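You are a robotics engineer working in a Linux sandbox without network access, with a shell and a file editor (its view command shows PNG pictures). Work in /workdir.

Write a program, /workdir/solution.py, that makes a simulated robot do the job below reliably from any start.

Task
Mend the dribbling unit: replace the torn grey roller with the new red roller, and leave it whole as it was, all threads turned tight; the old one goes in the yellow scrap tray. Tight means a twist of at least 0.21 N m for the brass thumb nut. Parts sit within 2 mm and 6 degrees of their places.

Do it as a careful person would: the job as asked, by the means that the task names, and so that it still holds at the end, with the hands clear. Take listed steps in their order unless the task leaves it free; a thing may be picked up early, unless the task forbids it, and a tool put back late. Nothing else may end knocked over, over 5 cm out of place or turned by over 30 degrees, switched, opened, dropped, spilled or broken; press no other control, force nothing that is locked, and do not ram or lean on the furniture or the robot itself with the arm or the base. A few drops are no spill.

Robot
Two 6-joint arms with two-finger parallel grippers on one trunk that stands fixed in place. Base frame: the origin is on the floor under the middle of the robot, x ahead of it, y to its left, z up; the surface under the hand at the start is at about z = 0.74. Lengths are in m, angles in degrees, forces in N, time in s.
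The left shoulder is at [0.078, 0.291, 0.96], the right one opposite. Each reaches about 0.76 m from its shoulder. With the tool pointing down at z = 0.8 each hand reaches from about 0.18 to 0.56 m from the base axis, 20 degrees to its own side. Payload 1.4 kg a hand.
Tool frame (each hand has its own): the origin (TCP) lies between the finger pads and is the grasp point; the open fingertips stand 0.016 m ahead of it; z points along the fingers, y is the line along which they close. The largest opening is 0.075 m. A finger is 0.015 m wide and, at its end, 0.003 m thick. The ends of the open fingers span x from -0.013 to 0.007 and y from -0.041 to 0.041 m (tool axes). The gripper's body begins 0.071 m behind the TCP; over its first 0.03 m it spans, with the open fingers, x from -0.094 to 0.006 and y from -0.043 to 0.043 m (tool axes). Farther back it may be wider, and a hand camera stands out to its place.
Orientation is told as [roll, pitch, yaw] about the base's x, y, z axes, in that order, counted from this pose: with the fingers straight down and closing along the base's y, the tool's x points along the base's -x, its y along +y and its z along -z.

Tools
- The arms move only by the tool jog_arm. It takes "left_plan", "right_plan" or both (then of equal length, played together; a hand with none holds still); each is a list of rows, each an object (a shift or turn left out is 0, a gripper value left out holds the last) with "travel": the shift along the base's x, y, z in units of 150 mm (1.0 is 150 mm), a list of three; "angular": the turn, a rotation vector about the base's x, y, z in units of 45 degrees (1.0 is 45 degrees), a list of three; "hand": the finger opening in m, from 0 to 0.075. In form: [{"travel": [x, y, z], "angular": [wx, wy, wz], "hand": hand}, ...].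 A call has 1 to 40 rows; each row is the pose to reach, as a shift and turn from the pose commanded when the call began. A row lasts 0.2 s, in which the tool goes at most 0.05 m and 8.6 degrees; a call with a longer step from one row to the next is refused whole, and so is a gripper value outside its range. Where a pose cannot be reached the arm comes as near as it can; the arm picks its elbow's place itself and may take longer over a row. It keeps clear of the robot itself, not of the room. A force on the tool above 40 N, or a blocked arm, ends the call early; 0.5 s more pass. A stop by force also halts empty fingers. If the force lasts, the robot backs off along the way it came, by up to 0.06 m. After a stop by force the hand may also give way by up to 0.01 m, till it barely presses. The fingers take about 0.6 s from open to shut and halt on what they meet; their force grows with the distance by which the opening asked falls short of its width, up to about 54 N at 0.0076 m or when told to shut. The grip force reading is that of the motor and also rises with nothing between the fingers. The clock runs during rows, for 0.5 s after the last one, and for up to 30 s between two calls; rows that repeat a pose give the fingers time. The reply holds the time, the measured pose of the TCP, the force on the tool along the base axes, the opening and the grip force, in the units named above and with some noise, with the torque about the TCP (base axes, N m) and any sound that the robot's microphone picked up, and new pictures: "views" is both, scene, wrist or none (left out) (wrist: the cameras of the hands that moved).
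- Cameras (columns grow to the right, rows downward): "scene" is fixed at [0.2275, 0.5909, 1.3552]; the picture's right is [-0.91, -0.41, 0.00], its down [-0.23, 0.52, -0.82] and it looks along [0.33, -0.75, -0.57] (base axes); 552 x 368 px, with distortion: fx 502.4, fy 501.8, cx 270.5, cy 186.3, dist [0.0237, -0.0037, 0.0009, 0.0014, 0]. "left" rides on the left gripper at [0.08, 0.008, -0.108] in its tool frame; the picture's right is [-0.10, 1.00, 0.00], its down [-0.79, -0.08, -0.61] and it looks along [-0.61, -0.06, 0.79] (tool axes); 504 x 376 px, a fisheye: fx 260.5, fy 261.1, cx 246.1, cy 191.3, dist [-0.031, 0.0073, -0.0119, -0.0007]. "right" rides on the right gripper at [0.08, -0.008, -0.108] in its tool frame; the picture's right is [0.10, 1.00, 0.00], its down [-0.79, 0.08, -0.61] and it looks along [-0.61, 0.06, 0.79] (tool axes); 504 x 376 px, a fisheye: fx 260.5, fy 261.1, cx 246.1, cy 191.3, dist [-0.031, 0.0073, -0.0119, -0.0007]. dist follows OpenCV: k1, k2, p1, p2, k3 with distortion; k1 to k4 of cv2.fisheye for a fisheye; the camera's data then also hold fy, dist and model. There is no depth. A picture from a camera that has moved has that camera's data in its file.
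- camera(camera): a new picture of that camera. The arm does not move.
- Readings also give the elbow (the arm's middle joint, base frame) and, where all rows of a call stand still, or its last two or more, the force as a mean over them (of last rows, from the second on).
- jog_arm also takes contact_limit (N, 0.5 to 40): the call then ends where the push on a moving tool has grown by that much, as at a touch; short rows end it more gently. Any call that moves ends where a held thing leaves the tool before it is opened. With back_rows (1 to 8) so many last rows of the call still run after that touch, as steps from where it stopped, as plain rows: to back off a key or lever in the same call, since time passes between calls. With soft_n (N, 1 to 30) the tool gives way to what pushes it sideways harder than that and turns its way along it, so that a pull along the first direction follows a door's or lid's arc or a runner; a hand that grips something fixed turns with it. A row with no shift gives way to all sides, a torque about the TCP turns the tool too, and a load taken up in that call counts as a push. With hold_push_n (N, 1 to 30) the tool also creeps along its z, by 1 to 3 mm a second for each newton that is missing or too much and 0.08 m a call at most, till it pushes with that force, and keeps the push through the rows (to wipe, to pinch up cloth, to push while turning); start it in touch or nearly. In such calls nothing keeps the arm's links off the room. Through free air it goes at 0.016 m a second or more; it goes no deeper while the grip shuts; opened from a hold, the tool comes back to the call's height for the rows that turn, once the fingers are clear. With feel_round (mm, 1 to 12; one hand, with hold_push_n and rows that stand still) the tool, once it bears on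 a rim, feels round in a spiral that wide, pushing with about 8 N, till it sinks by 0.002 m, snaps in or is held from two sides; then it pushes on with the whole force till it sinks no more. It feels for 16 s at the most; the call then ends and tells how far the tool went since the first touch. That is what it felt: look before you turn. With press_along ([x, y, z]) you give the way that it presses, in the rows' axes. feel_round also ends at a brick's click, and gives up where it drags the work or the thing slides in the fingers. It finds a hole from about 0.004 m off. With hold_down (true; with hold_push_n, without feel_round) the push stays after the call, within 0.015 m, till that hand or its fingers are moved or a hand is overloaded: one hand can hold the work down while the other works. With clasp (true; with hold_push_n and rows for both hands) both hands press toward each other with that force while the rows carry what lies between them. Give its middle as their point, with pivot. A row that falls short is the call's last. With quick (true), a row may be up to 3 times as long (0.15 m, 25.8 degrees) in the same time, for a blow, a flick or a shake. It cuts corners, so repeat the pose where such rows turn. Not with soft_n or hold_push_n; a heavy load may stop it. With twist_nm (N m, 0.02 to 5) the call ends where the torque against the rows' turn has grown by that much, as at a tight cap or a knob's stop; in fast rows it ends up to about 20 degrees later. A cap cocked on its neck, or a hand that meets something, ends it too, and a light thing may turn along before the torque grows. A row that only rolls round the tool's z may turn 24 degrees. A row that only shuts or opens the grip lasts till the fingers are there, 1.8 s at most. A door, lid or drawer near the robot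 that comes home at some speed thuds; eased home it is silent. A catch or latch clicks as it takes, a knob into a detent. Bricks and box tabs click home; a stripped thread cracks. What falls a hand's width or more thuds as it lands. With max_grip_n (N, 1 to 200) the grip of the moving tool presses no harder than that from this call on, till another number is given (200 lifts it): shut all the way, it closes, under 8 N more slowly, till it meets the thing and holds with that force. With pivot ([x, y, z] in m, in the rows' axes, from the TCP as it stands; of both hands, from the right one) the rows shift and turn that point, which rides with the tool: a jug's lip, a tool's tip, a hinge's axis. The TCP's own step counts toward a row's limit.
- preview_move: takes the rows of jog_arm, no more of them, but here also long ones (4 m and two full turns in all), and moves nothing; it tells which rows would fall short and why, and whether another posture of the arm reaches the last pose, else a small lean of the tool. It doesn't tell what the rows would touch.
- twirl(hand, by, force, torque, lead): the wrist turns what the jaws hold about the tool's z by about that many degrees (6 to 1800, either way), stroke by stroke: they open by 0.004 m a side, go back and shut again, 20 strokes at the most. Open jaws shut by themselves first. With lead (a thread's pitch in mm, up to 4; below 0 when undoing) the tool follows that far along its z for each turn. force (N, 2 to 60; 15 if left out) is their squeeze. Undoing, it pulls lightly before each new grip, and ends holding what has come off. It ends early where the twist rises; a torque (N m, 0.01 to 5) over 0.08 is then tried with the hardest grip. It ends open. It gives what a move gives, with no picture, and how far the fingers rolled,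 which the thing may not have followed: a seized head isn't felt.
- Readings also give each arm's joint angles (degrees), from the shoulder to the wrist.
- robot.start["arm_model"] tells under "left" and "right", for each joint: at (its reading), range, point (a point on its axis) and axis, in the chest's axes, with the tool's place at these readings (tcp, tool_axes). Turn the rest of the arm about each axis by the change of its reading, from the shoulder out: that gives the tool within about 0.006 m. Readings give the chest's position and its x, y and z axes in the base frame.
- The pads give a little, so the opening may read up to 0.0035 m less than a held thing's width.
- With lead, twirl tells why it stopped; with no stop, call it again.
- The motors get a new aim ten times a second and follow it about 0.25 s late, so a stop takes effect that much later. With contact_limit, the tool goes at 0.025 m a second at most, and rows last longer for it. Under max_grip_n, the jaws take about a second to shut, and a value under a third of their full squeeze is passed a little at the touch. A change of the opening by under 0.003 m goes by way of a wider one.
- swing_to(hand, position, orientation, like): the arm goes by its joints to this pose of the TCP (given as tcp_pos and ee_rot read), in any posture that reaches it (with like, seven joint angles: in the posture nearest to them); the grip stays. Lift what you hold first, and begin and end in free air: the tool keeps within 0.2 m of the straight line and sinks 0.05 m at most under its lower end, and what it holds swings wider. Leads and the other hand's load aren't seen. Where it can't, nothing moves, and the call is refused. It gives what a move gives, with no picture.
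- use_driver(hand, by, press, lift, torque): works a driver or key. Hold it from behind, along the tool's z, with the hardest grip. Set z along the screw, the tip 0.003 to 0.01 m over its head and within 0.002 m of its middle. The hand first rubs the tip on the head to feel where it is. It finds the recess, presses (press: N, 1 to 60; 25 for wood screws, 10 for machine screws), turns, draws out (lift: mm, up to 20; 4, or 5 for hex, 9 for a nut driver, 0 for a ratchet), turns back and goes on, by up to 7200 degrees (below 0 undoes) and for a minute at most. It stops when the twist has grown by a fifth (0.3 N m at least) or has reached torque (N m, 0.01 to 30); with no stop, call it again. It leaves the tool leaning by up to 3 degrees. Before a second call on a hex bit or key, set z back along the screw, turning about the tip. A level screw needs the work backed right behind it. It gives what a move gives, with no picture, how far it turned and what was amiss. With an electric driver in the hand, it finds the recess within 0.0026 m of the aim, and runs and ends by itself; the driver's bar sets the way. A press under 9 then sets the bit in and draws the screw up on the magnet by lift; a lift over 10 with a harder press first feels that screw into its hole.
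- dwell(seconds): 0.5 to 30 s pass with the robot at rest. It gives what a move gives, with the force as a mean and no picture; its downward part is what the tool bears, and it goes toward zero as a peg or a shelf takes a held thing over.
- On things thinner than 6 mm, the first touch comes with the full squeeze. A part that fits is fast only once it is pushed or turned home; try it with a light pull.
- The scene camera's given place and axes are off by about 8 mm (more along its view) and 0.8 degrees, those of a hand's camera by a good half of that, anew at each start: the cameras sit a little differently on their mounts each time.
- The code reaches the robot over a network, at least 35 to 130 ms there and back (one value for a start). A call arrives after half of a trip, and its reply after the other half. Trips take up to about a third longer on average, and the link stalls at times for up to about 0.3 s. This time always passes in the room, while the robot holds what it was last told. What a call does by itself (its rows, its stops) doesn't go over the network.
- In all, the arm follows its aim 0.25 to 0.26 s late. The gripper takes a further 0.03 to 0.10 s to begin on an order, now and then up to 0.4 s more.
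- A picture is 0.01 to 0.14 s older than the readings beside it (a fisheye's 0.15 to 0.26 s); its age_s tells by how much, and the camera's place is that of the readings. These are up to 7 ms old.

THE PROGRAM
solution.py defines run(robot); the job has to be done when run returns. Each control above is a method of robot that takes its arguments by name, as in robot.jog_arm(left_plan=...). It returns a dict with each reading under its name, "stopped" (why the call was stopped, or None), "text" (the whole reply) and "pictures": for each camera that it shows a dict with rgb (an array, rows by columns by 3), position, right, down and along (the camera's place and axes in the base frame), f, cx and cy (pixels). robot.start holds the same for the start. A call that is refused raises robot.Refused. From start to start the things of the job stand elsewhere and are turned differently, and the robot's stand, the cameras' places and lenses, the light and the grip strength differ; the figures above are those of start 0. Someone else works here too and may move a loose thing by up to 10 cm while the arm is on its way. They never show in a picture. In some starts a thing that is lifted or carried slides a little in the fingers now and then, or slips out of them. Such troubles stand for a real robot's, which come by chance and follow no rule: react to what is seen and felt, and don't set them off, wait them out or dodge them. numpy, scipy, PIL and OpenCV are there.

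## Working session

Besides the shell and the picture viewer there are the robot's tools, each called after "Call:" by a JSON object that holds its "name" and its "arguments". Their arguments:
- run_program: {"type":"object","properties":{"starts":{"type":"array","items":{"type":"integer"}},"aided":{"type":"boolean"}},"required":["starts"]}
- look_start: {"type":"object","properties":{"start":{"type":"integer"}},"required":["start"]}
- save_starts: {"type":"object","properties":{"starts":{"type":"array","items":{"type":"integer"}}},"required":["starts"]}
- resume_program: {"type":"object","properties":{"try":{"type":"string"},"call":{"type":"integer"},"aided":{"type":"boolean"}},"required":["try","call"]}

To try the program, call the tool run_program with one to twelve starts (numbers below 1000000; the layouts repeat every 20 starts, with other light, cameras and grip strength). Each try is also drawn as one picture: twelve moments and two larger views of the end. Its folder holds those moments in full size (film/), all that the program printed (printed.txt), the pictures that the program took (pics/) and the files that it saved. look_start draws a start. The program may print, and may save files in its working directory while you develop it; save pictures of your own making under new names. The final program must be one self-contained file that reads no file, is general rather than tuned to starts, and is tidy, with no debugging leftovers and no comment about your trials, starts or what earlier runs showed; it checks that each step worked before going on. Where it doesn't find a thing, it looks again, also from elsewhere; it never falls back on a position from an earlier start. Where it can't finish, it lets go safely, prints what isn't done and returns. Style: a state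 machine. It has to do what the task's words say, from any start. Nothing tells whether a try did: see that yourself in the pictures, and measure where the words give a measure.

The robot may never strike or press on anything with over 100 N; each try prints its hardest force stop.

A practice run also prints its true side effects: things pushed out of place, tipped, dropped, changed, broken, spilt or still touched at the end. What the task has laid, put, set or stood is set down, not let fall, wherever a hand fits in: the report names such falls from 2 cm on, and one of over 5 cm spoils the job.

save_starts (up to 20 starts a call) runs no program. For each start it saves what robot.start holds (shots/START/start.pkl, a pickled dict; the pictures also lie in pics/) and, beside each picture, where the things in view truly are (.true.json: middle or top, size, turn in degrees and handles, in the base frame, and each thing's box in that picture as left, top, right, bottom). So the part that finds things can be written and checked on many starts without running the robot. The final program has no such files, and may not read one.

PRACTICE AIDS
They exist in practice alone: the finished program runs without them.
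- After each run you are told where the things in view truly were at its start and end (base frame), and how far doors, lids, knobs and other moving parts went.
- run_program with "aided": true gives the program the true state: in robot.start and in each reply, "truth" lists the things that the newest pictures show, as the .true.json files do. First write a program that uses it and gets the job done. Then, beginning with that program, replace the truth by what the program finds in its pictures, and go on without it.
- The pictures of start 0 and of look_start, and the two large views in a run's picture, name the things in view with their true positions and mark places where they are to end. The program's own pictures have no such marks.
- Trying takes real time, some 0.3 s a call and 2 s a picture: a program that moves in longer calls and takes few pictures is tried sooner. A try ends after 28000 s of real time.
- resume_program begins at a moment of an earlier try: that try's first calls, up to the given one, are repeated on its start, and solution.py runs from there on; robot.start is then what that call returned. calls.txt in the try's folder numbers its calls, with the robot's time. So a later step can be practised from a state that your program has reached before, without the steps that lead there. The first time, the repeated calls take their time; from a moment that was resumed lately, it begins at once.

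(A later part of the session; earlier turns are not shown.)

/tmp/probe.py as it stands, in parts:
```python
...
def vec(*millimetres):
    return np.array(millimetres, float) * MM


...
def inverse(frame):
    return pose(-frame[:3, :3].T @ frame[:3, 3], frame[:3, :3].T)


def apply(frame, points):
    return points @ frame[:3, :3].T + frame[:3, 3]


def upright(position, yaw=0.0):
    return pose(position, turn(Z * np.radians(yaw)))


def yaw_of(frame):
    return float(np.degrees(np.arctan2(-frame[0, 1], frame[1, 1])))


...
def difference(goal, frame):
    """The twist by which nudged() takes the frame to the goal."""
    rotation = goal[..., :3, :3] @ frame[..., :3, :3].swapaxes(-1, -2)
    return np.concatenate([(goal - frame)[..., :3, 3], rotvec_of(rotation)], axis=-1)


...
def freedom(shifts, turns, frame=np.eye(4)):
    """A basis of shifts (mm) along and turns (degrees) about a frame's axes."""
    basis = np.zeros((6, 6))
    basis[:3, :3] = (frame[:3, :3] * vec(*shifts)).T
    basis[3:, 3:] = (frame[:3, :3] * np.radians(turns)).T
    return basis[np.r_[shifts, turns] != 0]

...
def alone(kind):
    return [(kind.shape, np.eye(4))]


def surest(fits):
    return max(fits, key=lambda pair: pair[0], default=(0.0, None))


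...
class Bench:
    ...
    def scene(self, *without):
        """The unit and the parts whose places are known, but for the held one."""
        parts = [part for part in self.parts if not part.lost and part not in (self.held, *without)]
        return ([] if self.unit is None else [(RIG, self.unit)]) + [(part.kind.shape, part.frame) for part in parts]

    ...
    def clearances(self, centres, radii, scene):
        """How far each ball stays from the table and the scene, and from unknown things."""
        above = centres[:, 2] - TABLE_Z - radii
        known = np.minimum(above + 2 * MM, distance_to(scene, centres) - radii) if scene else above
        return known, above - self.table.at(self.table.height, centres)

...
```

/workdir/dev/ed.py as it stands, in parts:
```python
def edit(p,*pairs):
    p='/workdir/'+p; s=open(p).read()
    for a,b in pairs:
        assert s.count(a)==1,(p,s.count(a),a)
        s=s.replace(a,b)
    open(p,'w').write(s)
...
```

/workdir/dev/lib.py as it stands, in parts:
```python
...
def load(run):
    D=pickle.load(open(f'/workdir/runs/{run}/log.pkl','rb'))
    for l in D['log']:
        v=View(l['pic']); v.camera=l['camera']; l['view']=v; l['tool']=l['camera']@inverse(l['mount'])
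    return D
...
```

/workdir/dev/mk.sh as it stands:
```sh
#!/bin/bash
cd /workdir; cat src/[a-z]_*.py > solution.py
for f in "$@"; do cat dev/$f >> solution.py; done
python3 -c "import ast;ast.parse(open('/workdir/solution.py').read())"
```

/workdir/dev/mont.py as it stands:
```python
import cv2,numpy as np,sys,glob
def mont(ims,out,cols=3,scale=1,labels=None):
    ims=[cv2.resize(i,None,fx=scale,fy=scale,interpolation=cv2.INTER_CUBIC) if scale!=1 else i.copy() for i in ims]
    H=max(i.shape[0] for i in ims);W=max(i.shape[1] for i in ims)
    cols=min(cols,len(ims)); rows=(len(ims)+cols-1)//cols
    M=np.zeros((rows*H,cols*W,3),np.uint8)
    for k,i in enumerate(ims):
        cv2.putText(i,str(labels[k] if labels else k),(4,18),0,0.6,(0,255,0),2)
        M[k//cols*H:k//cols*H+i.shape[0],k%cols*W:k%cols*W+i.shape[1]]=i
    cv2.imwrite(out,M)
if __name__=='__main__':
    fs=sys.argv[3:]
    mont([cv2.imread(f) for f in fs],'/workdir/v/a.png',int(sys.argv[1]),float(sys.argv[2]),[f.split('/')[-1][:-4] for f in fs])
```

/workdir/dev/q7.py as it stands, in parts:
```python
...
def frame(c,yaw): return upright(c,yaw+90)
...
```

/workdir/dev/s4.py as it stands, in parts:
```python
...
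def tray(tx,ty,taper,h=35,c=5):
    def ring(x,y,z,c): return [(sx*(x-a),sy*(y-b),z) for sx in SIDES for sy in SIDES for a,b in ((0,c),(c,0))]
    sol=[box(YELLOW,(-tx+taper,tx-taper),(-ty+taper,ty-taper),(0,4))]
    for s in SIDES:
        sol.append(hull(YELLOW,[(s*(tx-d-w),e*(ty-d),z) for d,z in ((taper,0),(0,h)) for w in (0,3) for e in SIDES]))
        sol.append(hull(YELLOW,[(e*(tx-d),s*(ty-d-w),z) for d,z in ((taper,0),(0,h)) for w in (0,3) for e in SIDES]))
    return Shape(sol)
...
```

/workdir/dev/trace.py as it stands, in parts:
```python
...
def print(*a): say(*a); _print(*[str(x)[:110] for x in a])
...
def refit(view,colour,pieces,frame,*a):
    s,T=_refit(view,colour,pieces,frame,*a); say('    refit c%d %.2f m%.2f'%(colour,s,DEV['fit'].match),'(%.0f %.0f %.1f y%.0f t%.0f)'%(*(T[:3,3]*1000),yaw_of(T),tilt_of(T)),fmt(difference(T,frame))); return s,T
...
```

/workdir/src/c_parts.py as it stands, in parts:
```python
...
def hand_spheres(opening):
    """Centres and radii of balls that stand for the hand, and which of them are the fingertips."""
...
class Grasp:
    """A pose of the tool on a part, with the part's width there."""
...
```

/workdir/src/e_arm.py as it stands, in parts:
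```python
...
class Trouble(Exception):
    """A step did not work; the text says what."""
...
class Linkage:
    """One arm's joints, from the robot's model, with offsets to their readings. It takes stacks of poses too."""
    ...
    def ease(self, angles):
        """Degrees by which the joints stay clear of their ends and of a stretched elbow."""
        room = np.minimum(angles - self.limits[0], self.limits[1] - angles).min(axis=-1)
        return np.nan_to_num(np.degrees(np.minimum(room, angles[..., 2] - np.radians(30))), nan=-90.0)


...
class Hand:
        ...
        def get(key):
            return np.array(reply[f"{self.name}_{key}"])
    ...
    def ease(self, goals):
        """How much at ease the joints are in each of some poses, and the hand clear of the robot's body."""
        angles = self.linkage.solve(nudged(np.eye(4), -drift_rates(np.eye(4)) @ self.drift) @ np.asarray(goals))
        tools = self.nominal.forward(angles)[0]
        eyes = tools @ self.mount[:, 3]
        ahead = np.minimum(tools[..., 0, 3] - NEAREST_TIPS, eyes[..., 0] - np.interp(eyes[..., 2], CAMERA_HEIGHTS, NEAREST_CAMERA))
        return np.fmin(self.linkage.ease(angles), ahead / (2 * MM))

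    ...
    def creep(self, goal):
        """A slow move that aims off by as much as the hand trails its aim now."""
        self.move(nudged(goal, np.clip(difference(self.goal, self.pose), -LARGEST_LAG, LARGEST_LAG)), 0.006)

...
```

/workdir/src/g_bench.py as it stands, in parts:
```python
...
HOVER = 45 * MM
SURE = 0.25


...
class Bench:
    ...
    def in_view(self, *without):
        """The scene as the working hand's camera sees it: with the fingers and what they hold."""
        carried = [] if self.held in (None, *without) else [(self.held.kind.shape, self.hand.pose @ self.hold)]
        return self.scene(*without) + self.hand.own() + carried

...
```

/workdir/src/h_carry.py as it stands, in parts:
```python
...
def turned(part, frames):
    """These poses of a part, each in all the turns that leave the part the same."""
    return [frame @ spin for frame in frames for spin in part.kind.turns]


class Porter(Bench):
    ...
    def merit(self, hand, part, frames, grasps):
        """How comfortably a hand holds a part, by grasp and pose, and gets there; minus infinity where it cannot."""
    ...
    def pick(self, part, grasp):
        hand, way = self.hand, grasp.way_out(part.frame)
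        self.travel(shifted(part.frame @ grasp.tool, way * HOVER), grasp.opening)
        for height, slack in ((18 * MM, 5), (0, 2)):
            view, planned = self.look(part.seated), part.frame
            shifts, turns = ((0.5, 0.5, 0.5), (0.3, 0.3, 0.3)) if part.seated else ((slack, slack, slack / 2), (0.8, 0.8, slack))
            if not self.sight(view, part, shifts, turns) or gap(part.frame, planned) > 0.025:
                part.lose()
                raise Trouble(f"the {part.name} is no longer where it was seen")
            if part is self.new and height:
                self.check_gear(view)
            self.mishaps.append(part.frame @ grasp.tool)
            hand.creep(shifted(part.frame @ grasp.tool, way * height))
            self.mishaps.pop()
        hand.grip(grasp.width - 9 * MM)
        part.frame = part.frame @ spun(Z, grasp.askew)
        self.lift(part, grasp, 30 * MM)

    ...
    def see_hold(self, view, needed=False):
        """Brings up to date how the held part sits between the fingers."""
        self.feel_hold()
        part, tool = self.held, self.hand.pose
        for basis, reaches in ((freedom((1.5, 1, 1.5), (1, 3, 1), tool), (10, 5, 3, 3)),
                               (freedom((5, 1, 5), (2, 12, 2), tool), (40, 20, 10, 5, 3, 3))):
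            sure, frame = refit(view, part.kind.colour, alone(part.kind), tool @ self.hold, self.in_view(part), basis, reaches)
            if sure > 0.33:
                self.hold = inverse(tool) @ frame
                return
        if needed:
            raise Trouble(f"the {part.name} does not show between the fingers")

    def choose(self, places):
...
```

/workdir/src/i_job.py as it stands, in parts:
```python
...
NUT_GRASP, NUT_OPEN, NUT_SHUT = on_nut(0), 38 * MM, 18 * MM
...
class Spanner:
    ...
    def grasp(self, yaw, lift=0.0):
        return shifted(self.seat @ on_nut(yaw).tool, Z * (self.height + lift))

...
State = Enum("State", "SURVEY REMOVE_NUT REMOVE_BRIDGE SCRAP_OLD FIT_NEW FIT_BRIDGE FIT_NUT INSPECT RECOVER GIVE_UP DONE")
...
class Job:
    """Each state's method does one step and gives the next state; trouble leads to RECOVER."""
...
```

```bash
cd /workdir/dev; export OMP_NUM_THREADS=1 OPENBLAS_NUM_THREADS=1; cat > ckload.py <<'E'
from lib import *
class R:
    class Refused(Exception): pass
def ckload(run,name):
    D=pickle.load(open(f'/workdir/runs/{run}/log.pkl','rb'))
    r=R(); r.start=dict(D['start'],pictures=pickle.load(open('/workdir/shots/0/start.pkl','rb'))['pictures'])
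    job=Job(r); b=job.bench; S=pickle.load(open(f'/workdir/runs/{run}/{name}','rb'))
    for k,v in S['job'].items(): setattr(job,k,State[v] if isinstance(v,str) else v)
    b.unit,b.hold,b.hand=S['unit'],S['hold'],b.hands[S['hand']]; vars(b.table).update(S['table']); b.grasp=Grasp(**S['grasp']) if S.get('grasp') else NUT_GRASP; b.held=None if S['held'] is None else b.parts[S['held']]
    for p,d in zip(b.parts,S['parts']): vars(p).update(d)
    for h,d in zip(b.hands,S['hands']):
        z=d.pop('zero'); vars(h).update(d); h.nominal=Linkage(*h.model); h.linkage=Linkage(*h.model); h.linkage.zero=z
    return job,b
E
cat > /tmp/a.py <<'E'
import sys; sys.path.insert(0,'/workdir/dev')
from ckload import *
job,b=ckload('036_start119','ck_241_RECOVER.pkl')
beds = [upright(vec(0, y, 17), yaw + half) for y in (-17, 17) for yaw in (-35, 0, 35) for half in (0, 180)]
places=turned(b.old,[b.tray.frame@x for x in beds])
print(b.tray.frame[:3,3],yaw_of(b.tray.frame))
print(difference(inverse(b.hold),b.grasp.tool)*[1000,1000,1000,57,57,57], b.grasp.cost)
for g in (b.grasp,replace(b.grasp,tool=inverse(b.hold))):
    print(b.merit(b.hand,b.old,places,[g])[0].reshape(-1,3).T)
    for f in places[::3]:
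        tool=f@g.tool; centres, radii, tips=hand_spheres(g.opening); P=apply(tool,centres)
        k,u=b.clearances(P,radii,b.scene(b.old))
        print('%4.0f ease %.0f tips %.1f body %.1f'%(yaw_of(tool),b.hand.ease([tool])[0],k[tips].min()*1000,k[~tips].min()*1000))
E
python3 /tmp/a.py
```

```text
[ 0.54 -0.16  0.74] 4.410714138103185
[-0.22 -0.53 -4.81 -0.34 -0.18  0.05] 0
[[16.    -inf 16.    3.67  1.47 16.   16.    -inf 16.    -inf  5.82 16.  ]
 [ -inf  -inf  -inf  -inf  -inf  -inf  -inf  -inf  -inf  -inf  -inf  -inf]
 [ -inf  -inf  -inf  -inf  -inf  -inf  -inf  -inf  -inf  -inf  -inf  -inf]]
  59 ease 64 tips 3.8 body 23.9
-121 ease -90 tips 3.8 body 23.9
  94 ease 44 tips 3.8 body 23.9
 -86 ease 8 tips 3.8 body 23.9
 129 ease 5 tips 3.8 body 23.9
 -51 ease 46 tips 3.8 body 23.9
  59 ease 61 tips 3.8 body 23.9
-121 ease -90 tips 3.8 body 23.9
  94 ease 48 tips 3.8 body 23.9
 -86 ease 3 tips 3.8 body 23.9
 129 ease 10 tips 3.8 body 23.9
 -51 ease 42 tips 3.8 body 23.9
[[-inf -inf -inf -inf -inf -inf -inf -inf -inf -inf -inf -inf]
 [-inf -inf -inf -inf -inf -inf -inf -inf -inf -inf -inf -inf]
 [-inf -inf -inf -inf -inf -inf -inf -inf -inf -inf -inf -inf]]
  59 ease 64 tips -1.1 body 19.1
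-121 ease -90 tips -1.1 body 19.1
  94 ease 44 tips -1.1 body 19.1
 -86 ease 8 tips -1.1 body 19.1
 129 ease 5 tips -1.1 body 19.4
 -51 ease 46 tips -1.1 body 19.4
  59 ease 61 tips -1.1 body 19.1
-121 ease -90 tips -1.1 body 19.1
  94 ease 48 tips -1.1 body 19.1
 -86 ease 4 tips -1.1 body 19.1
 129 ease 10 tips -1.1 body 19.4
 -51 ease 42 tips -1.1 body 19.4
```

```bash
cd /workdir; cp -r src src_old6; cat dev/ed.py; python3 - <<'E'
import sys; sys.path.insert(0,'/workdir/dev')
from ed import *
edit('/workdir/src/h_carry.py',
("""        part, tool = self.held, self.hand.pose
        for basis, reaches in ((freedom((1.5, 1, 1.5), (1, 3, 1), tool), (10, 5, 3, 3)),
                               (freedom((5, 1, 5), (2, 12, 2), tool), (40, 20, 10, 5, 3, 3))):
            sure, frame = refit(view, part.kind.colour, alone(part.kind), tool @ self.hold, self.in_view(part), basis, reaches)
            if sure > 0.33:
                self.hold = inverse(tool) @ frame
                return
        if needed:
            raise Trouble(f"the {part.name} does not show between the fingers")
""",
"""        part, tool, fits = self.held, self.hand.pose, []
        for basis, reaches in ((freedom((1.5, 1, 1.5), (1, 3, 1), tool), (10, 5, 3, 3)),
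                               (freedom((5, 1, 5), (2, 12, 2), tool), (40, 20, 10, 5, 3, 3))):
            if surest(fits)[0] < QUITE_SURE:
                fits.append(refit(view, part.kind.colour, alone(part.kind), tool @ self.hold, self.in_view(part), basis, reaches))
        sure, frame = surest(fits)
        if sure > SURE:
            self.hold = inverse(tool) @ frame
        elif needed:
            raise Trouble(f"the {part.name} does not show between the fingers")
"""),
("""            self.mishaps.append(part.frame @ grasp.tool)
            hand.creep(""","""            self.mishaps.append(part.frame @ grasp.tool)   # stays listed, and is shunned, if the move is stopped
            hand.creep("""))
edit('/workdir/src/g_bench.py',("SURE = 0.25\n","SURE, QUITE_SURE = 0.25, 0.33\n"))
edit('/workdir/src/i_job.py',("vec(0, y, 17), yaw + half","vec(0, y, 19), yaw + half"))
E
dev/mk.sh trace.py; awk '{print length}' src/*.py | sort -n | tail -3
```

```text
def edit(p,*pairs):
    p='/workdir/'+p; s=open(p).read()
    for a,b in pairs:
        assert s.count(a)==1,(p,s.count(a),a)
        s=s.replace(a,b)
    open(p,'w').write(s)
def between(p,a,b,new):
    p='/workdir/'+p; s=open(p).read(); i=s.index(a); j=s.index(b,i) if b else len(s)
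    open(p,'w').write(s[:i]+new+s[j:])
130
131
133
Traceback (most recent call last):
  File "<stdin>", line 3, in <module>
  File "/workdir/dev/ed.py", line 2, in edit
    p='/workdir/'+p; s=open(p).read()
                       ~~~~^^^
FileNotFoundError: [Errno 2] No such file or directory: '/workdir//workdir/src/h_carry.py'
```

```bash
cd /workdir; python3 - <<'E'
import sys; sys.path.insert(0,'/workdir/dev')
from ed import *
edit('src/h_carry.py',
("""        part, tool = self.held, self.hand.pose
        for basis, reaches in ((freedom((1.5, 1, 1.5), (1, 3, 1), tool), (10, 5, 3, 3)),
                               (freedom((5, 1, 5), (2, 12, 2), tool), (40, 20, 10, 5, 3, 3))):
            sure, frame = refit(view, part.kind.colour, alone(part.kind), tool @ self.hold, self.in_view(part), basis, reaches)
            if sure > 0.33:
                self.hold = inverse(tool) @ frame
                return
        if needed:
            raise Trouble(f"the {part.name} does not show between the fingers")
""",
"""        part, tool, fits = self.held, self.hand.pose, []
        for basis, reaches in ((freedom((1.5, 1, 1.5), (1, 3, 1), tool), (10, 5, 3, 3)),
                               (freedom((5, 1, 5), (2, 12, 2), tool), (40, 20, 10, 5, 3, 3))):
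            fits.append(refit(view, part.kind.colour, alone(part.kind), tool @ self.hold, self.in_view(part), basis, reaches))
            if surest(fits)[0] > QUITE_SURE:
                break
        sure, frame = surest(fits)
        if sure > SURE:
            self.hold = inverse(tool) @ frame
        elif needed:
            raise Trouble(f"the {part.name} does not show between the fingers")
"""),
("""            self.mishaps.append(part.frame @ grasp.tool)
            hand.creep(""","""            self.mishaps.append(part.frame @ grasp.tool)   # stays listed, and is shunned, if the move is stopped
            hand.creep("""))
edit('src/g_bench.py',("SURE = 0.25\n","SURE, QUITE_SURE = 0.25, 0.33\n"))
edit('src/i_job.py',("vec(0, y, 17), yaw + half","vec(0, y, 19), yaw + half"))
E
dev/mk.sh trace.py
```

```text
(no output)
```

Call:
{"name": "run_program", "arguments": {"starts": [201,203,204,205,206,207,211,214,215,217], "aided": false}}

```text
start 201: the program ran to its end; ended at 1326 s after 600 calls; force stops 0; side effects: none; picture: runs/037_start201/film.png
truly, at the start (base frame, m): new red roller middle [0.426, 0.097, 0.753], turned 125.0 degrees; blue clamp bridge middle [0.541, 0.1, 0.797], turned -90.0 degrees; brass thumb nut middle [0.557, 0.152, 0.803], turned -90.0 degrees; brass thumb nut middle [0.557, 0.048, 0.803], turned -90.0 degrees; torn grey roller middle [0.526, 0.1, 0.778], turned -90.0 degrees; yellow scrap tray top [0.55, -0.16, 0.744], turned -90.0 degrees; sponge middle [0.29, 0.32, 0.756]; yellow scrap tray middle [0.55, -0.16, 0.757], turned -90.0 degrees; orange ball middle [0.54, 0.45, 0.765], turned -90.0 degrees
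truly, at the end (base frame, m): new red roller middle [0.526, 0.1, 0.778], turned -90.0 degrees; blue clamp bridge middle [0.542, 0.099, 0.797], turned -90.0 degrees; brass thumb nut middle [0.557, 0.152, 0.803], turned 9.0 degrees; brass thumb nut middle [0.557, 0.048, 0.803], turned -161.0 degrees; torn grey roller middle [0.546, -0.143, 0.757], turned -90.0 degrees; yellow scrap tray top [0.55, -0.16, 0.744], turned -90.0 degrees; sponge middle [0.29, 0.32, 0.756]; orange ball middle [0.54, 0.45, 0.765], turned -90.0 degrees; yellow scrap tray middle [0.55, -0.16, 0.757], turned -90.0 degrees
The new roller is in, both thumb nuts are tight and the torn roller lies in the tray.

start 203: the program ran to its end; ended at 1331 s after 636 calls; force stops 0; side effects: none; picture: runs/037_start203/film.png
truly, at the start (base frame, m): new red roller middle [0.57, 0.22, 0.753], turned 141.0 degrees; blue clamp bridge middle [0.491, 0.05, 0.797], turned -90.0 degrees; brass thumb nut middle [0.507, 0.102, 0.803], turned -90.0 degrees; brass thumb nut middle [0.507, -0.002, 0.803], turned -90.0 degrees; torn grey roller middle [0.476, 0.05, 0.778], turned -90.0 degrees; yellow scrap tray top [0.5, -0.21, 0.744], turned -90.0 degrees; sponge middle [0.24, 0.27, 0.756]; yellow scrap tray middle [0.5, -0.21, 0.757], turned -90.0 degrees; orange ball middle [0.49, 0.4, 0.765], turned -90.0 degrees
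truly, at the end (base frame, m): new red roller middle [0.476, 0.05, 0.778], turned -90.0 degrees; blue clamp bridge middle [0.491, 0.051, 0.797], turned -90.0 degrees; brass thumb nut middle [0.507, 0.102, 0.803], turned -25.0 degrees; brass thumb nut middle [0.507, -0.002, 0.803], turned 19.0 degrees; torn grey roller middle [0.497, -0.194, 0.757], turned -90.0 degrees; yellow scrap tray top [0.5, -0.21, 0.744], turned -90.0 degrees; sponge middle [0.24, 0.27, 0.756]; orange ball middle [0.49, 0.4, 0.765], turned -90.0 degrees; yellow scrap tray middle [0.5, -0.21, 0.757], turned -90.0 degrees
The new roller is in, both thumb nuts are tight and the torn roller lies in the tray.

start 204: the program ran to its end; ended at 1318 s after 568 calls; force stops 0; side effects: none; picture: runs/037_start204/film.png
truly, at the start (base frame, m): new red roller middle [0.359, 0.095, 0.753], turned -17.0 degrees; blue clamp bridge middle [0.491, 0.05, 0.797], turned -90.0 degrees; brass thumb nut middle [0.507, 0.102, 0.803], turned -90.0 degrees; brass thumb nut middle [0.507, -0.002, 0.803], turned -90.0 degrees; torn grey roller middle [0.476, 0.05, 0.778], turned -90.0 degrees; yellow scrap tray top [0.5, -0.21, 0.744], turned -90.0 degrees; sponge middle [0.24, 0.27, 0.756]; yellow scrap tray middle [0.5, -0.21, 0.757], turned -90.0 degrees; leaflet middle [0.678, 0.132, 0.873], turned -99.0 degrees; orange ball middle [0.49, 0.4, 0.765], turned -90.0 degrees
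truly, at the end (base frame, m): new red roller middle [0.476, 0.05, 0.778], turned -90.0 degrees; blue clamp bridge middle [0.492, 0.049, 0.797], turned -90.0 degrees; brass thumb nut middle [0.507, 0.102, 0.803], turned 93.0 degrees; brass thumb nut middle [0.507, -0.002, 0.803], turned 2.0 degrees; torn grey roller middle [0.497, -0.193, 0.757], turned -90.0 degrees; yellow scrap tray top [0.5, -0.21, 0.744], turned -90.0 degrees; sponge middle [0.24, 0.27, 0.756]; orange ball middle [0.49, 0.4, 0.765], turned -90.0 degrees; yellow scrap tray middle [0.5, -0.21, 0.757], turned -90.0 degrees
The new roller is in, both thumb nuts are tight and the torn roller lies in the tray.

start 205: the program ran to its end; ended at 1225 s after 565 calls; force stops 0; side effects: none; picture: runs/037_start205/film.png
truly, at the start (base frame, m): new red roller middle [0.583, 0.031, 0.753], turned -87.0 degrees; blue clamp bridge middle [0.491, 0.1, 0.797], turned -90.0 degrees; brass thumb nut middle [0.507, 0.152, 0.803], turned -90.0 degrees; brass thumb nut middle [0.507, 0.048, 0.803], turned -90.0 degrees; torn grey roller middle [0.476, 0.1, 0.778], turned -90.0 degrees; yellow scrap tray top [0.5, -0.16, 0.744], turned -90.0 degrees; sponge middle [0.24, 0.32, 0.756]; yellow scrap tray middle [0.5, -0.16, 0.757], turned -90.0 degrees; orange ball middle [0.49, 0.45, 0.765], turned -90.0 degrees
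truly, at the end (base frame, m): new red roller middle [0.476, 0.1, 0.778], turned -90.0 degrees; blue clamp bridge middle [0.492, 0.099, 0.797], turned -90.0 degrees; brass thumb nut middle [0.507, 0.152, 0.803], turned 85.0 degrees; brass thumb nut middle [0.507, 0.048, 0.803], turned -3.0 degrees; torn grey roller middle [0.496, -0.142, 0.757], turned -90.0 degrees; yellow scrap tray top [0.5, -0.16, 0.744], turned -90.0 degrees; sponge middle [0.24, 0.32, 0.756]; orange ball middle [0.49, 0.45, 0.765], turned -90.0 degrees; yellow scrap tray middle [0.5, -0.16, 0.757], turned -90.0 degrees
The new roller is in, both thumb nuts are tight and the torn roller lies in the tray.

start 206: the program ran to its end; ended at 1370 s after 619 calls; force stops 0; side effects: none; picture: runs/037_start206/film.png
truly, at the start (base frame, m): new red roller middle [0.413, 0.152, 0.753], turned 95.0 degrees; blue clamp bridge middle [0.491, -0.05, 0.797], turned -90.0 degrees; brass thumb nut middle [0.507, 0.002, 0.803], turned -90.0 degrees; brass thumb nut middle [0.507, -0.102, 0.803], turned -90.0 degrees; torn grey roller middle [0.476, -0.05, 0.778], turned -90.0 degrees; yellow scrap tray top [0.5, -0.31, 0.744], turned -90.0 degrees; sponge middle [0.24, 0.17, 0.756]; orange ball middle [0.49, 0.3, 0.765], turned -90.0 degrees; yellow scrap tray middle [0.5, -0.31, 0.757], turned -90.0 degrees
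truly, at the end (base frame, m): new red roller middle [0.476, -0.05, 0.778], turned -90.0 degrees; blue clamp bridge middle [0.491, -0.05, 0.797], turned -90.0 degrees; brass thumb nut middle [0.507, 0.002, 0.803], turned 64.0 degrees; brass thumb nut middle [0.507, -0.102, 0.803], turned 73.0 degrees; torn grey roller middle [0.502, -0.293, 0.757], turned -90.0 degrees; yellow scrap tray top [0.5, -0.31, 0.744], turned -90.0 degrees; sponge middle [0.24, 0.17, 0.756]; orange ball middle [0.49, 0.3, 0.765], turned -90.0 degrees; yellow scrap tray middle [0.5, -0.31, 0.757], turned -90.0 degrees
Trying to fit the new roller: the new red roller is no longer where it was seen
The new roller is in, both thumb nuts are tight and the torn roller lies in the tray.

start 207: the program ran to its end; ended at 1285 s after 601 calls; force stops 0; side effects: none; picture: runs/037_start207/film.png
truly, at the start (base frame, m): new red roller middle [0.404, 0.235, 0.753], turned -74.0 degrees; blue clamp bridge middle [0.541, 0.1, 0.797], turned -90.0 degrees; brass thumb nut middle [0.557, 0.152, 0.803], turned -90.0 degrees; brass thumb nut middle [0.557, 0.048, 0.803], turned -90.0 degrees; torn grey roller middle [0.526, 0.1, 0.778], turned -90.0 degrees; yellow scrap tray top [0.55, -0.16, 0.744], turned -90.0 degrees; sponge middle [0.29, 0.32, 0.756]; yellow scrap tray middle [0.55, -0.16, 0.757], turned -90.0 degrees; orange ball middle [0.54, 0.45, 0.765], turned -90.0 degrees
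truly, at the end (base frame, m): new red roller middle [0.526, 0.1, 0.778], turned -90.0 degrees; blue clamp bridge middle [0.542, 0.099, 0.797], turned -90.0 degrees; brass thumb nut middle [0.557, 0.152, 0.803], turned 56.0 degrees; brass thumb nut middle [0.557, 0.048, 0.803], turned -59.0 degrees; torn grey roller middle [0.548, -0.144, 0.757], turned -90.0 degrees; yellow scrap tray top [0.55, -0.16, 0.744], turned -90.0 degrees; sponge middle [0.29, 0.32, 0.756]; orange ball middle [0.54, 0.45, 0.765], turned -90.0 degrees; yellow scrap tray middle [0.55, -0.16, 0.757], turned -90.0 degrees
The new roller is in, both thumb nuts are tight and the torn roller lies in the tray.

start 211: the program ran to its end; ended at 1275 s after 599 calls; force stops 0; side effects: none; picture: runs/037_start211/film.png
truly, at the start (base frame, m): new red roller middle [0.585, 0.136, 0.753], turned -86.0 degrees; blue clamp bridge middle [0.491, 0.1, 0.797], turned -90.0 degrees; brass thumb nut middle [0.507, 0.152, 0.803], turned -90.0 degrees; brass thumb nut middle [0.507, 0.048, 0.803], turned -90.0 degrees; torn grey roller middle [0.476, 0.1, 0.778], turned -90.0 degrees; yellow scrap tray top [0.5, -0.16, 0.744], turned -90.0 degrees; sponge middle [0.24, 0.32, 0.756]; yellow scrap tray middle [0.5, -0.16, 0.757], turned -90.0 degrees; orange ball middle [0.49, 0.45, 0.765], turned -90.0 degrees
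truly, at the end (base frame, m): new red roller middle [0.476, 0.1, 0.778], turned -90.0 degrees; blue clamp bridge middle [0.491, 0.101, 0.797], turned -90.0 degrees; brass thumb nut middle [0.507, 0.152, 0.803], turned 122.0 degrees; brass thumb nut middle [0.507, 0.048, 0.803], turned 81.0 degrees; torn grey roller middle [0.498, -0.145, 0.757], turned -55.0 degrees; yellow scrap tray top [0.501, -0.161, 0.744], turned -90.0 degrees; sponge middle [0.24, 0.32, 0.756]; orange ball middle [0.49, 0.45, 0.765], turned -90.0 degrees; yellow scrap tray middle [0.501, -0.161, 0.757], turned -90.0 degrees
Trying to put the bridge back: the blue clamp bridge is no longer where it was seen
The new roller is in, both thumb nuts are tight and the torn roller lies in the tray.

start 214: the program ran to its end; ended at 1293 s after 599 calls; force stops 0; side effects: none; picture: runs/037_start214/film.png
truly, at the start (base frame, m): new red roller middle [0.566, 0.228, 0.753], turned -132.0 degrees; blue clamp bridge middle [0.491, 0.05, 0.797], turned -90.0 degrees; brass thumb nut middle [0.507, 0.102, 0.803], turned -90.0 degrees; brass thumb nut middle [0.507, -0.002, 0.803], turned -90.0 degrees; torn grey roller middle [0.476, 0.05, 0.778], turned -90.0 degrees; yellow scrap tray top [0.5, -0.21, 0.744], turned -90.0 degrees; sponge middle [0.24, 0.27, 0.756]; yellow scrap tray middle [0.5, -0.21, 0.757], turned -90.0 degrees; orange ball middle [0.49, 0.4, 0.765], turned -90.0 degrees
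truly, at the end (base frame, m): new red roller middle [0.476, 0.05, 0.778], turned -90.0 degrees; blue clamp bridge middle [0.492, 0.049, 0.797], turned -90.0 degrees; brass thumb nut middle [0.507, 0.102, 0.803], turned 49.0 degrees; brass thumb nut middle [0.507, -0.002, 0.803], turned -3.0 degrees; torn grey roller middle [0.502, -0.193, 0.757], turned -90.0 degrees; yellow scrap tray top [0.5, -0.21, 0.744], turned -90.0 degrees; sponge middle [0.24, 0.27, 0.756]; orange ball middle [0.49, 0.4, 0.765], turned -90.0 degrees; yellow scrap tray middle [0.5, -0.21, 0.757], turned -90.0 degrees; oil can middle [0.64, -0.45, 0.833], turned 60.0 degrees
The new roller is in, both thumb nuts are tight and the torn roller lies in the tray.

start 215: the program ran to its end; ended at 1256 s after 607 calls; force stops 0; side effects: none; picture: runs/037_start215/film.png
truly, at the start (base frame, m): new red roller middle [0.59, 0.359, 0.753], turned -167.0 degrees; blue clamp bridge middle [0.491, 0.15, 0.797], turned -90.0 degrees; brass thumb nut middle [0.507, 0.202, 0.803], turned -90.0 degrees; brass thumb nut middle [0.507, 0.098, 0.803], turned -90.0 degrees; torn grey roller middle [0.476, 0.15, 0.778], turned -90.0 degrees; yellow scrap tray top [0.5, -0.11, 0.744], turned -90.0 degrees; sponge middle [0.24, 0.37, 0.756]; yellow scrap tray middle [0.5, -0.11, 0.757], turned -90.0 degrees; orange ball middle [0.49, 0.5, 0.765], turned -90.0 degrees
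truly, at the end (base frame, m): new red roller middle [0.476, 0.15, 0.778], turned -90.0 degrees; blue clamp bridge middle [0.492, 0.15, 0.797], turned -90.0 degrees; brass thumb nut middle [0.507, 0.202, 0.803], turned 89.0 degrees; brass thumb nut middle [0.507, 0.098, 0.803], turned -15.0 degrees; torn grey roller middle [0.498, -0.093, 0.757], turned -54.0 degrees; yellow scrap tray top [0.501, -0.111, 0.744], turned -90.0 degrees; sponge middle [0.24, 0.37, 0.756]; orange ball middle [0.49, 0.5, 0.765], turned -90.0 degrees; yellow scrap tray middle [0.501, -0.111, 0.757], turned -90.0 degrees
The new roller is in, both thumb nuts are tight and the torn roller lies in the tray.

start 217: the program ran to its end; ended at 1385 s after 658 calls; force stops 0; side effects: none; picture: runs/037_start217/film.png
truly, at the start (base frame, m): new red roller middle [0.383, -0.001, 0.753], turned -99.0 degrees; blue clamp bridge middle [0.491, -0.05, 0.797], turned -90.0 degrees; brass thumb nut middle [0.507, 0.002, 0.803], turned -90.0 degrees; brass thumb nut middle [0.507, -0.102, 0.803], turned -90.0 degrees; torn grey roller middle [0.476, -0.05, 0.778], turned -90.0 degrees; yellow scrap tray top [0.5, -0.31, 0.744], turned -90.0 degrees; orange ball middle [0.49, 0.3, 0.765], turned -90.0 degrees; sponge middle [0.24, 0.17, 0.756]; yellow scrap tray middle [0.5, -0.31, 0.757], turned -90.0 degrees
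truly, at the end (base frame, m): new red roller middle [0.476, -0.05, 0.778], turned -90.0 degrees; blue clamp bridge middle [0.492, -0.05, 0.797], turned -90.0 degrees; brass thumb nut middle [0.507, 0.002, 0.803], turned -144.0 degrees; brass thumb nut middle [0.507, -0.102, 0.803], turned 35.0 degrees; torn grey roller middle [0.496, -0.292, 0.757], turned -90.0 degrees; yellow scrap tray top [0.5, -0.31, 0.744], turned -90.0 degrees; sponge middle [0.24, 0.17, 0.756]; orange ball middle [0.49, 0.3, 0.765], turned -90.0 degrees; yellow scrap tray middle [0.5, -0.31, 0.757], turned -90.0 degrees
Trying to put the bridge back: the blue clamp bridge does not get to its place as it is held
The new roller is in, both thumb nuts are tight and the torn roller lies in the tray.
```

```bash
cd /workdir; for r in 211 215 214; do sed -n '/> SCRAP_OLD/,/> FIT_NEW/p' runs/037_start$r/trace.txt | grep -v "learn" | tail -14 | cut -c1-180; echo; done; awk '/> FIT_BRIDGE/{n++} n==1' runs/037_start217/trace.txt | head -30 | cut -c1-180
```

```text
 240|     refit c3 0.50 m0.50 (478 96 806.2 y1 t17) [-0.3 -0.9 -0.5 0.6 -0.0 0.7]
 240|   lift torn grey roller w25 s0.0  9s
 240|   choose (504 -149 759.0 y35 t0) 0s
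 241|   travel l (490 -130 798.3 y-55 t33) lag [-0.7 0.8 -2.0] o24.9 F[-5.8 5.0 1.0] Tz0.03 7s
 243|     refit c3 0.56 m0.57 (504 -149 791.4 y35 t1) [0.2 -0.4 -0.3 -0.1 -0.0 -0.0]
 243|     refit c5 0.37 m0.38 (504 -166 739.9 y1 t0) [0.0 0.6 -0.1 -0.1 0.2 0.5]
 244|   creep l (490 -129 775.7 y-55 t33) lag [-0.7 1.3 -1.8] o24.9 F[-5.3 4.4 0.8] Tz0.00 3s
 246|     refit c3 0.31 m0.33 (504 -148 768.8 y35 t0) [-0.2 0.0 -0.3 0.2 0.1 -0.5]
 246|     refit c3 0.31 m0.34 (504 -148 768.9 y35 t0) [-0.2 0.1 -0.2 0.1 0.1 -0.4]
 247|   press l (491 -130 763.2 y-55 t34) lag [-0.0 0.6 -14.3] o24.9 F[-2.4 0.7 5.6] Tz0.00 4s
 248|   lower [1.2 -0.9] 5s
 252|     refit c3 0.37 m0.42 (503 -151 760.1 y35 t0) [-1.3 -2.2 4.1 0.4 0.3 0.1]
 252|   release  |  |  |  6s
 252| ==========> FIT_NEW 666s

 237|   creep l (478 172 783.9 y-86 t36) lag [-1.2 -0.2 -1.8] o41.7 F[-3.8 0.6 1.1] Tz-0.01 1s
 241|     refit c3 0.45 m0.45 (481 152 807.3 y4 t16) [-0.3 -0.7 -0.4 0.7 0.0 0.2]
 241|   lift torn grey roller w25 s0.0  6s
 241|   choose (522 -93 759.0 y38 t0) 0s
 242|   travel l (505 -74 797.2 y-51 t33) lag [-3.5 1.4 -3.2] o24.7 F[-1.5 0.2 0.9] Tz-0.07 7s
 244|     refit c3 0.52 m0.53 (521 -93 790.4 y39 t0) [0.8 -1.0 -0.5 -0.2 -0.1 -0.1]
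 244|     refit c5 0.33 m0.34 (523 -107 741.0 y-175 t1) [0.5 3.4 1.0 -0.0 -0.9 1.3]
 245|   creep l (507 -72 777.4 y-50 t34) lag [-1.8 0.4 -2.3] o24.7 F[-5.2 4.1 0.0] Tz-0.08 3s
 247|     refit c3 0.36 m0.38 (522 -89 770.6 y39 t1) [-0.3 0.3 -0.1 0.1 0.1 -0.0]
 248|   press l (508 -73 763.9 y-50 t34) lag [-0.9 -0.4 -15.8] o24.7 F[-3.8 1.8 5.9] Tz-0.04 3s
 249|   lower [1.5 -1.5] 4s
 253|     refit c3 0.34 m0.38 (521 -92 759.8 y39 t1) [-1.2 -0.7 1.2 0.7 0.5 -0.0]
 253|   release  |  |  |  5s
 253| ==========> FIT_NEW 638s

 241|     refit c3 0.58 m0.58 (470 49 808.7 y-2 t1) [1.7 -1.8 -1.7 -1.7 0.1 0.2]
 241|   lift torn grey roller w25 s0.0  7s
 241|   choose (483 -193 759.0 y-3 t0) 0s
 242|   travel r (483 -179 804.6 y87 t35) lag [-0.9 -0.4 -0.8] o24.7 F[0.6 0.2 1.2] Tz0.01 6s
 244|     refit c3 0.48 m0.50 (483 -193 793.0 y-3 t0) [0.1 0.2 -0.0 0.1 -0.0 -0.0]
 244|     refit c5 0.53 m0.54 (479 -216 736.1 y178 t1) [-3.6 -6.3 -3.9 -0.5 -0.2 0.9]
 245|   creep r (479 -185 775.8 y88 t35) lag [-1.6 -0.3 -1.5] o24.7 F[-3.6 0.1 0.9] Tz-0.01 3s
 247|     refit c3 0.25 m0.30 (479 -199 764.3 y-2 t0) [0.0 0.2 -0.1 0.1 -0.0 -0.0]
 247|     refit c3 0.27 m0.30 (479 -199 764.3 y-2 t0) [0.0 0.3 -0.1 0.1 -0.0 -0.0]
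 248|   press r (480 -185 765.8 y88 t35) lag [-0.9 -0.6 -11.6] o24.7 F[-0.6 0.7 3.7] Tz-0.06 4s
 249|   lower [0.3 -0.2] 5s
 253|     refit c3 0.33 m0.39 (484 -198 755.5 y-3 t1) [4.6 0.9 0.8 -0.6 0.0 -0.2]
 253|   release  |  |  |  7s
 253| ==========> FIT_NEW 682s

 294| ==========> FIT_BRIDGE 790s
 294|   merits [-inf, 16.0] 0s
 294|   merits [12.0, 16.0] 0s
 295|   travel r (422 -217 813.4 y-1 t30) lag [-1.2 -1.4 -2.0] o67.0 F[-1.0 -0.3 1.9] Tz0.00 4s
 297|     learn r 0.63 n250 [0.0 1.5 -0.1 0.1 -0.0 0.3]
 297|     refit c4 0.79 m0.82 (429 -215 741.7 y-0 t0) [0.7 0.2 -0.3 0.0 -0.0 0.1]
 298|   creep r (422 -215 787.9 y0 t30) lag [-3.0 -1.3 -2.1] o67.0 F[0.9 0.7 0.6] Tz-0.03 2s
 300|     learn r 0.67 n231 [-0.3 -1.1 0.5 -0.1 0.1 -0.3]
 300|     refit c4 0.78 m0.83 (428 -216 741.8 y-0 t1) [-0.8 -0.1 0.1 0.1 0.2 -0.1]
 301|   creep r (426 -214 771.3 y-0 t29) lag [-0.2 -0.3 -0.8] o67.0 F[-2.1 -0.1 1.5] Tz0.00 2s
 305|     learn r 0.61 n227 [1.5 0.1 -1.6 0.2 -0.1 0.5]
 305|     refit c4 0.71 m0.76 (435 -213 763.0 y0 t17) [5.3 0.9 -7.8 0.0 -17.9 -0.1]
 305|   lift blue clamp bridge w51 s0.0  8s
 305|   choose None 0s
 305| Trying to put the bridge back: the blue clamp bridge does not get to its place as it is held
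 305| ==========> RECOVER 815s
 308|     learn r 0.62 n225 [-0.3 0.6 -0.1 -0.0 -0.2 0.1]
 308|     refit c4 0.68 m0.78 (434 -213 817.6 y0 t17) [0.1 -0.0 -0.0 -0.0 0.0 -0.0]
 308|   choose (430 -229 740.0 y-30 t0) 0s
 308|   choose (430 -229 740.0 y-30 t0) 0s
 309|   travel r (432 -230 812.9 y-30 t12) lag [-0.9 0.2 -0.1] o50.9 F[-0.3 -0.3 0.2] Tz-0.03 6s
 311|     learn r 0.66 n263 [1.9 0.4 -0.4 0.5 -0.3 0.3]
 311|     refit c4 0.79 m0.82 (430 -228 774.6 y-30 t0) [-0.0 0.0 0.1 -0.2 -0.3 0.0]
 312|   creep r (433 -231 786.7 y-30 t12) lag [-1.0 0.6 -1.4] o50.9 F[-1.4 0.0 1.1] Tz0.00 4s
 314|     learn r 0.65 n239 [0.6 0.3 0.4 0.1 0.1 0.1]
 314|     refit c4 0.73 m0.75 (430 -228 749.2 y-30 t0) [-0.0 0.0 0.0 -0.0 -0.1 -0.0]
 315|   press r (433 -230 780.5 y-30 t11) lag [-1.1 0.6 -7.9] o50.9 F[-0.9 -0.2 1.0] Tz0.05 4s
 316|   lower [0.9 2.5] 5s
 320|     learn r 0.67 n262 [0.1 0.1 -0.1 0.1 0.1 0.1]
 320|     refit c4 0.82 m0.85 (430 -228 740.3 y-30 t0) [0.3 -0.2 -2.4 -0.1 0.0 0.3]
```

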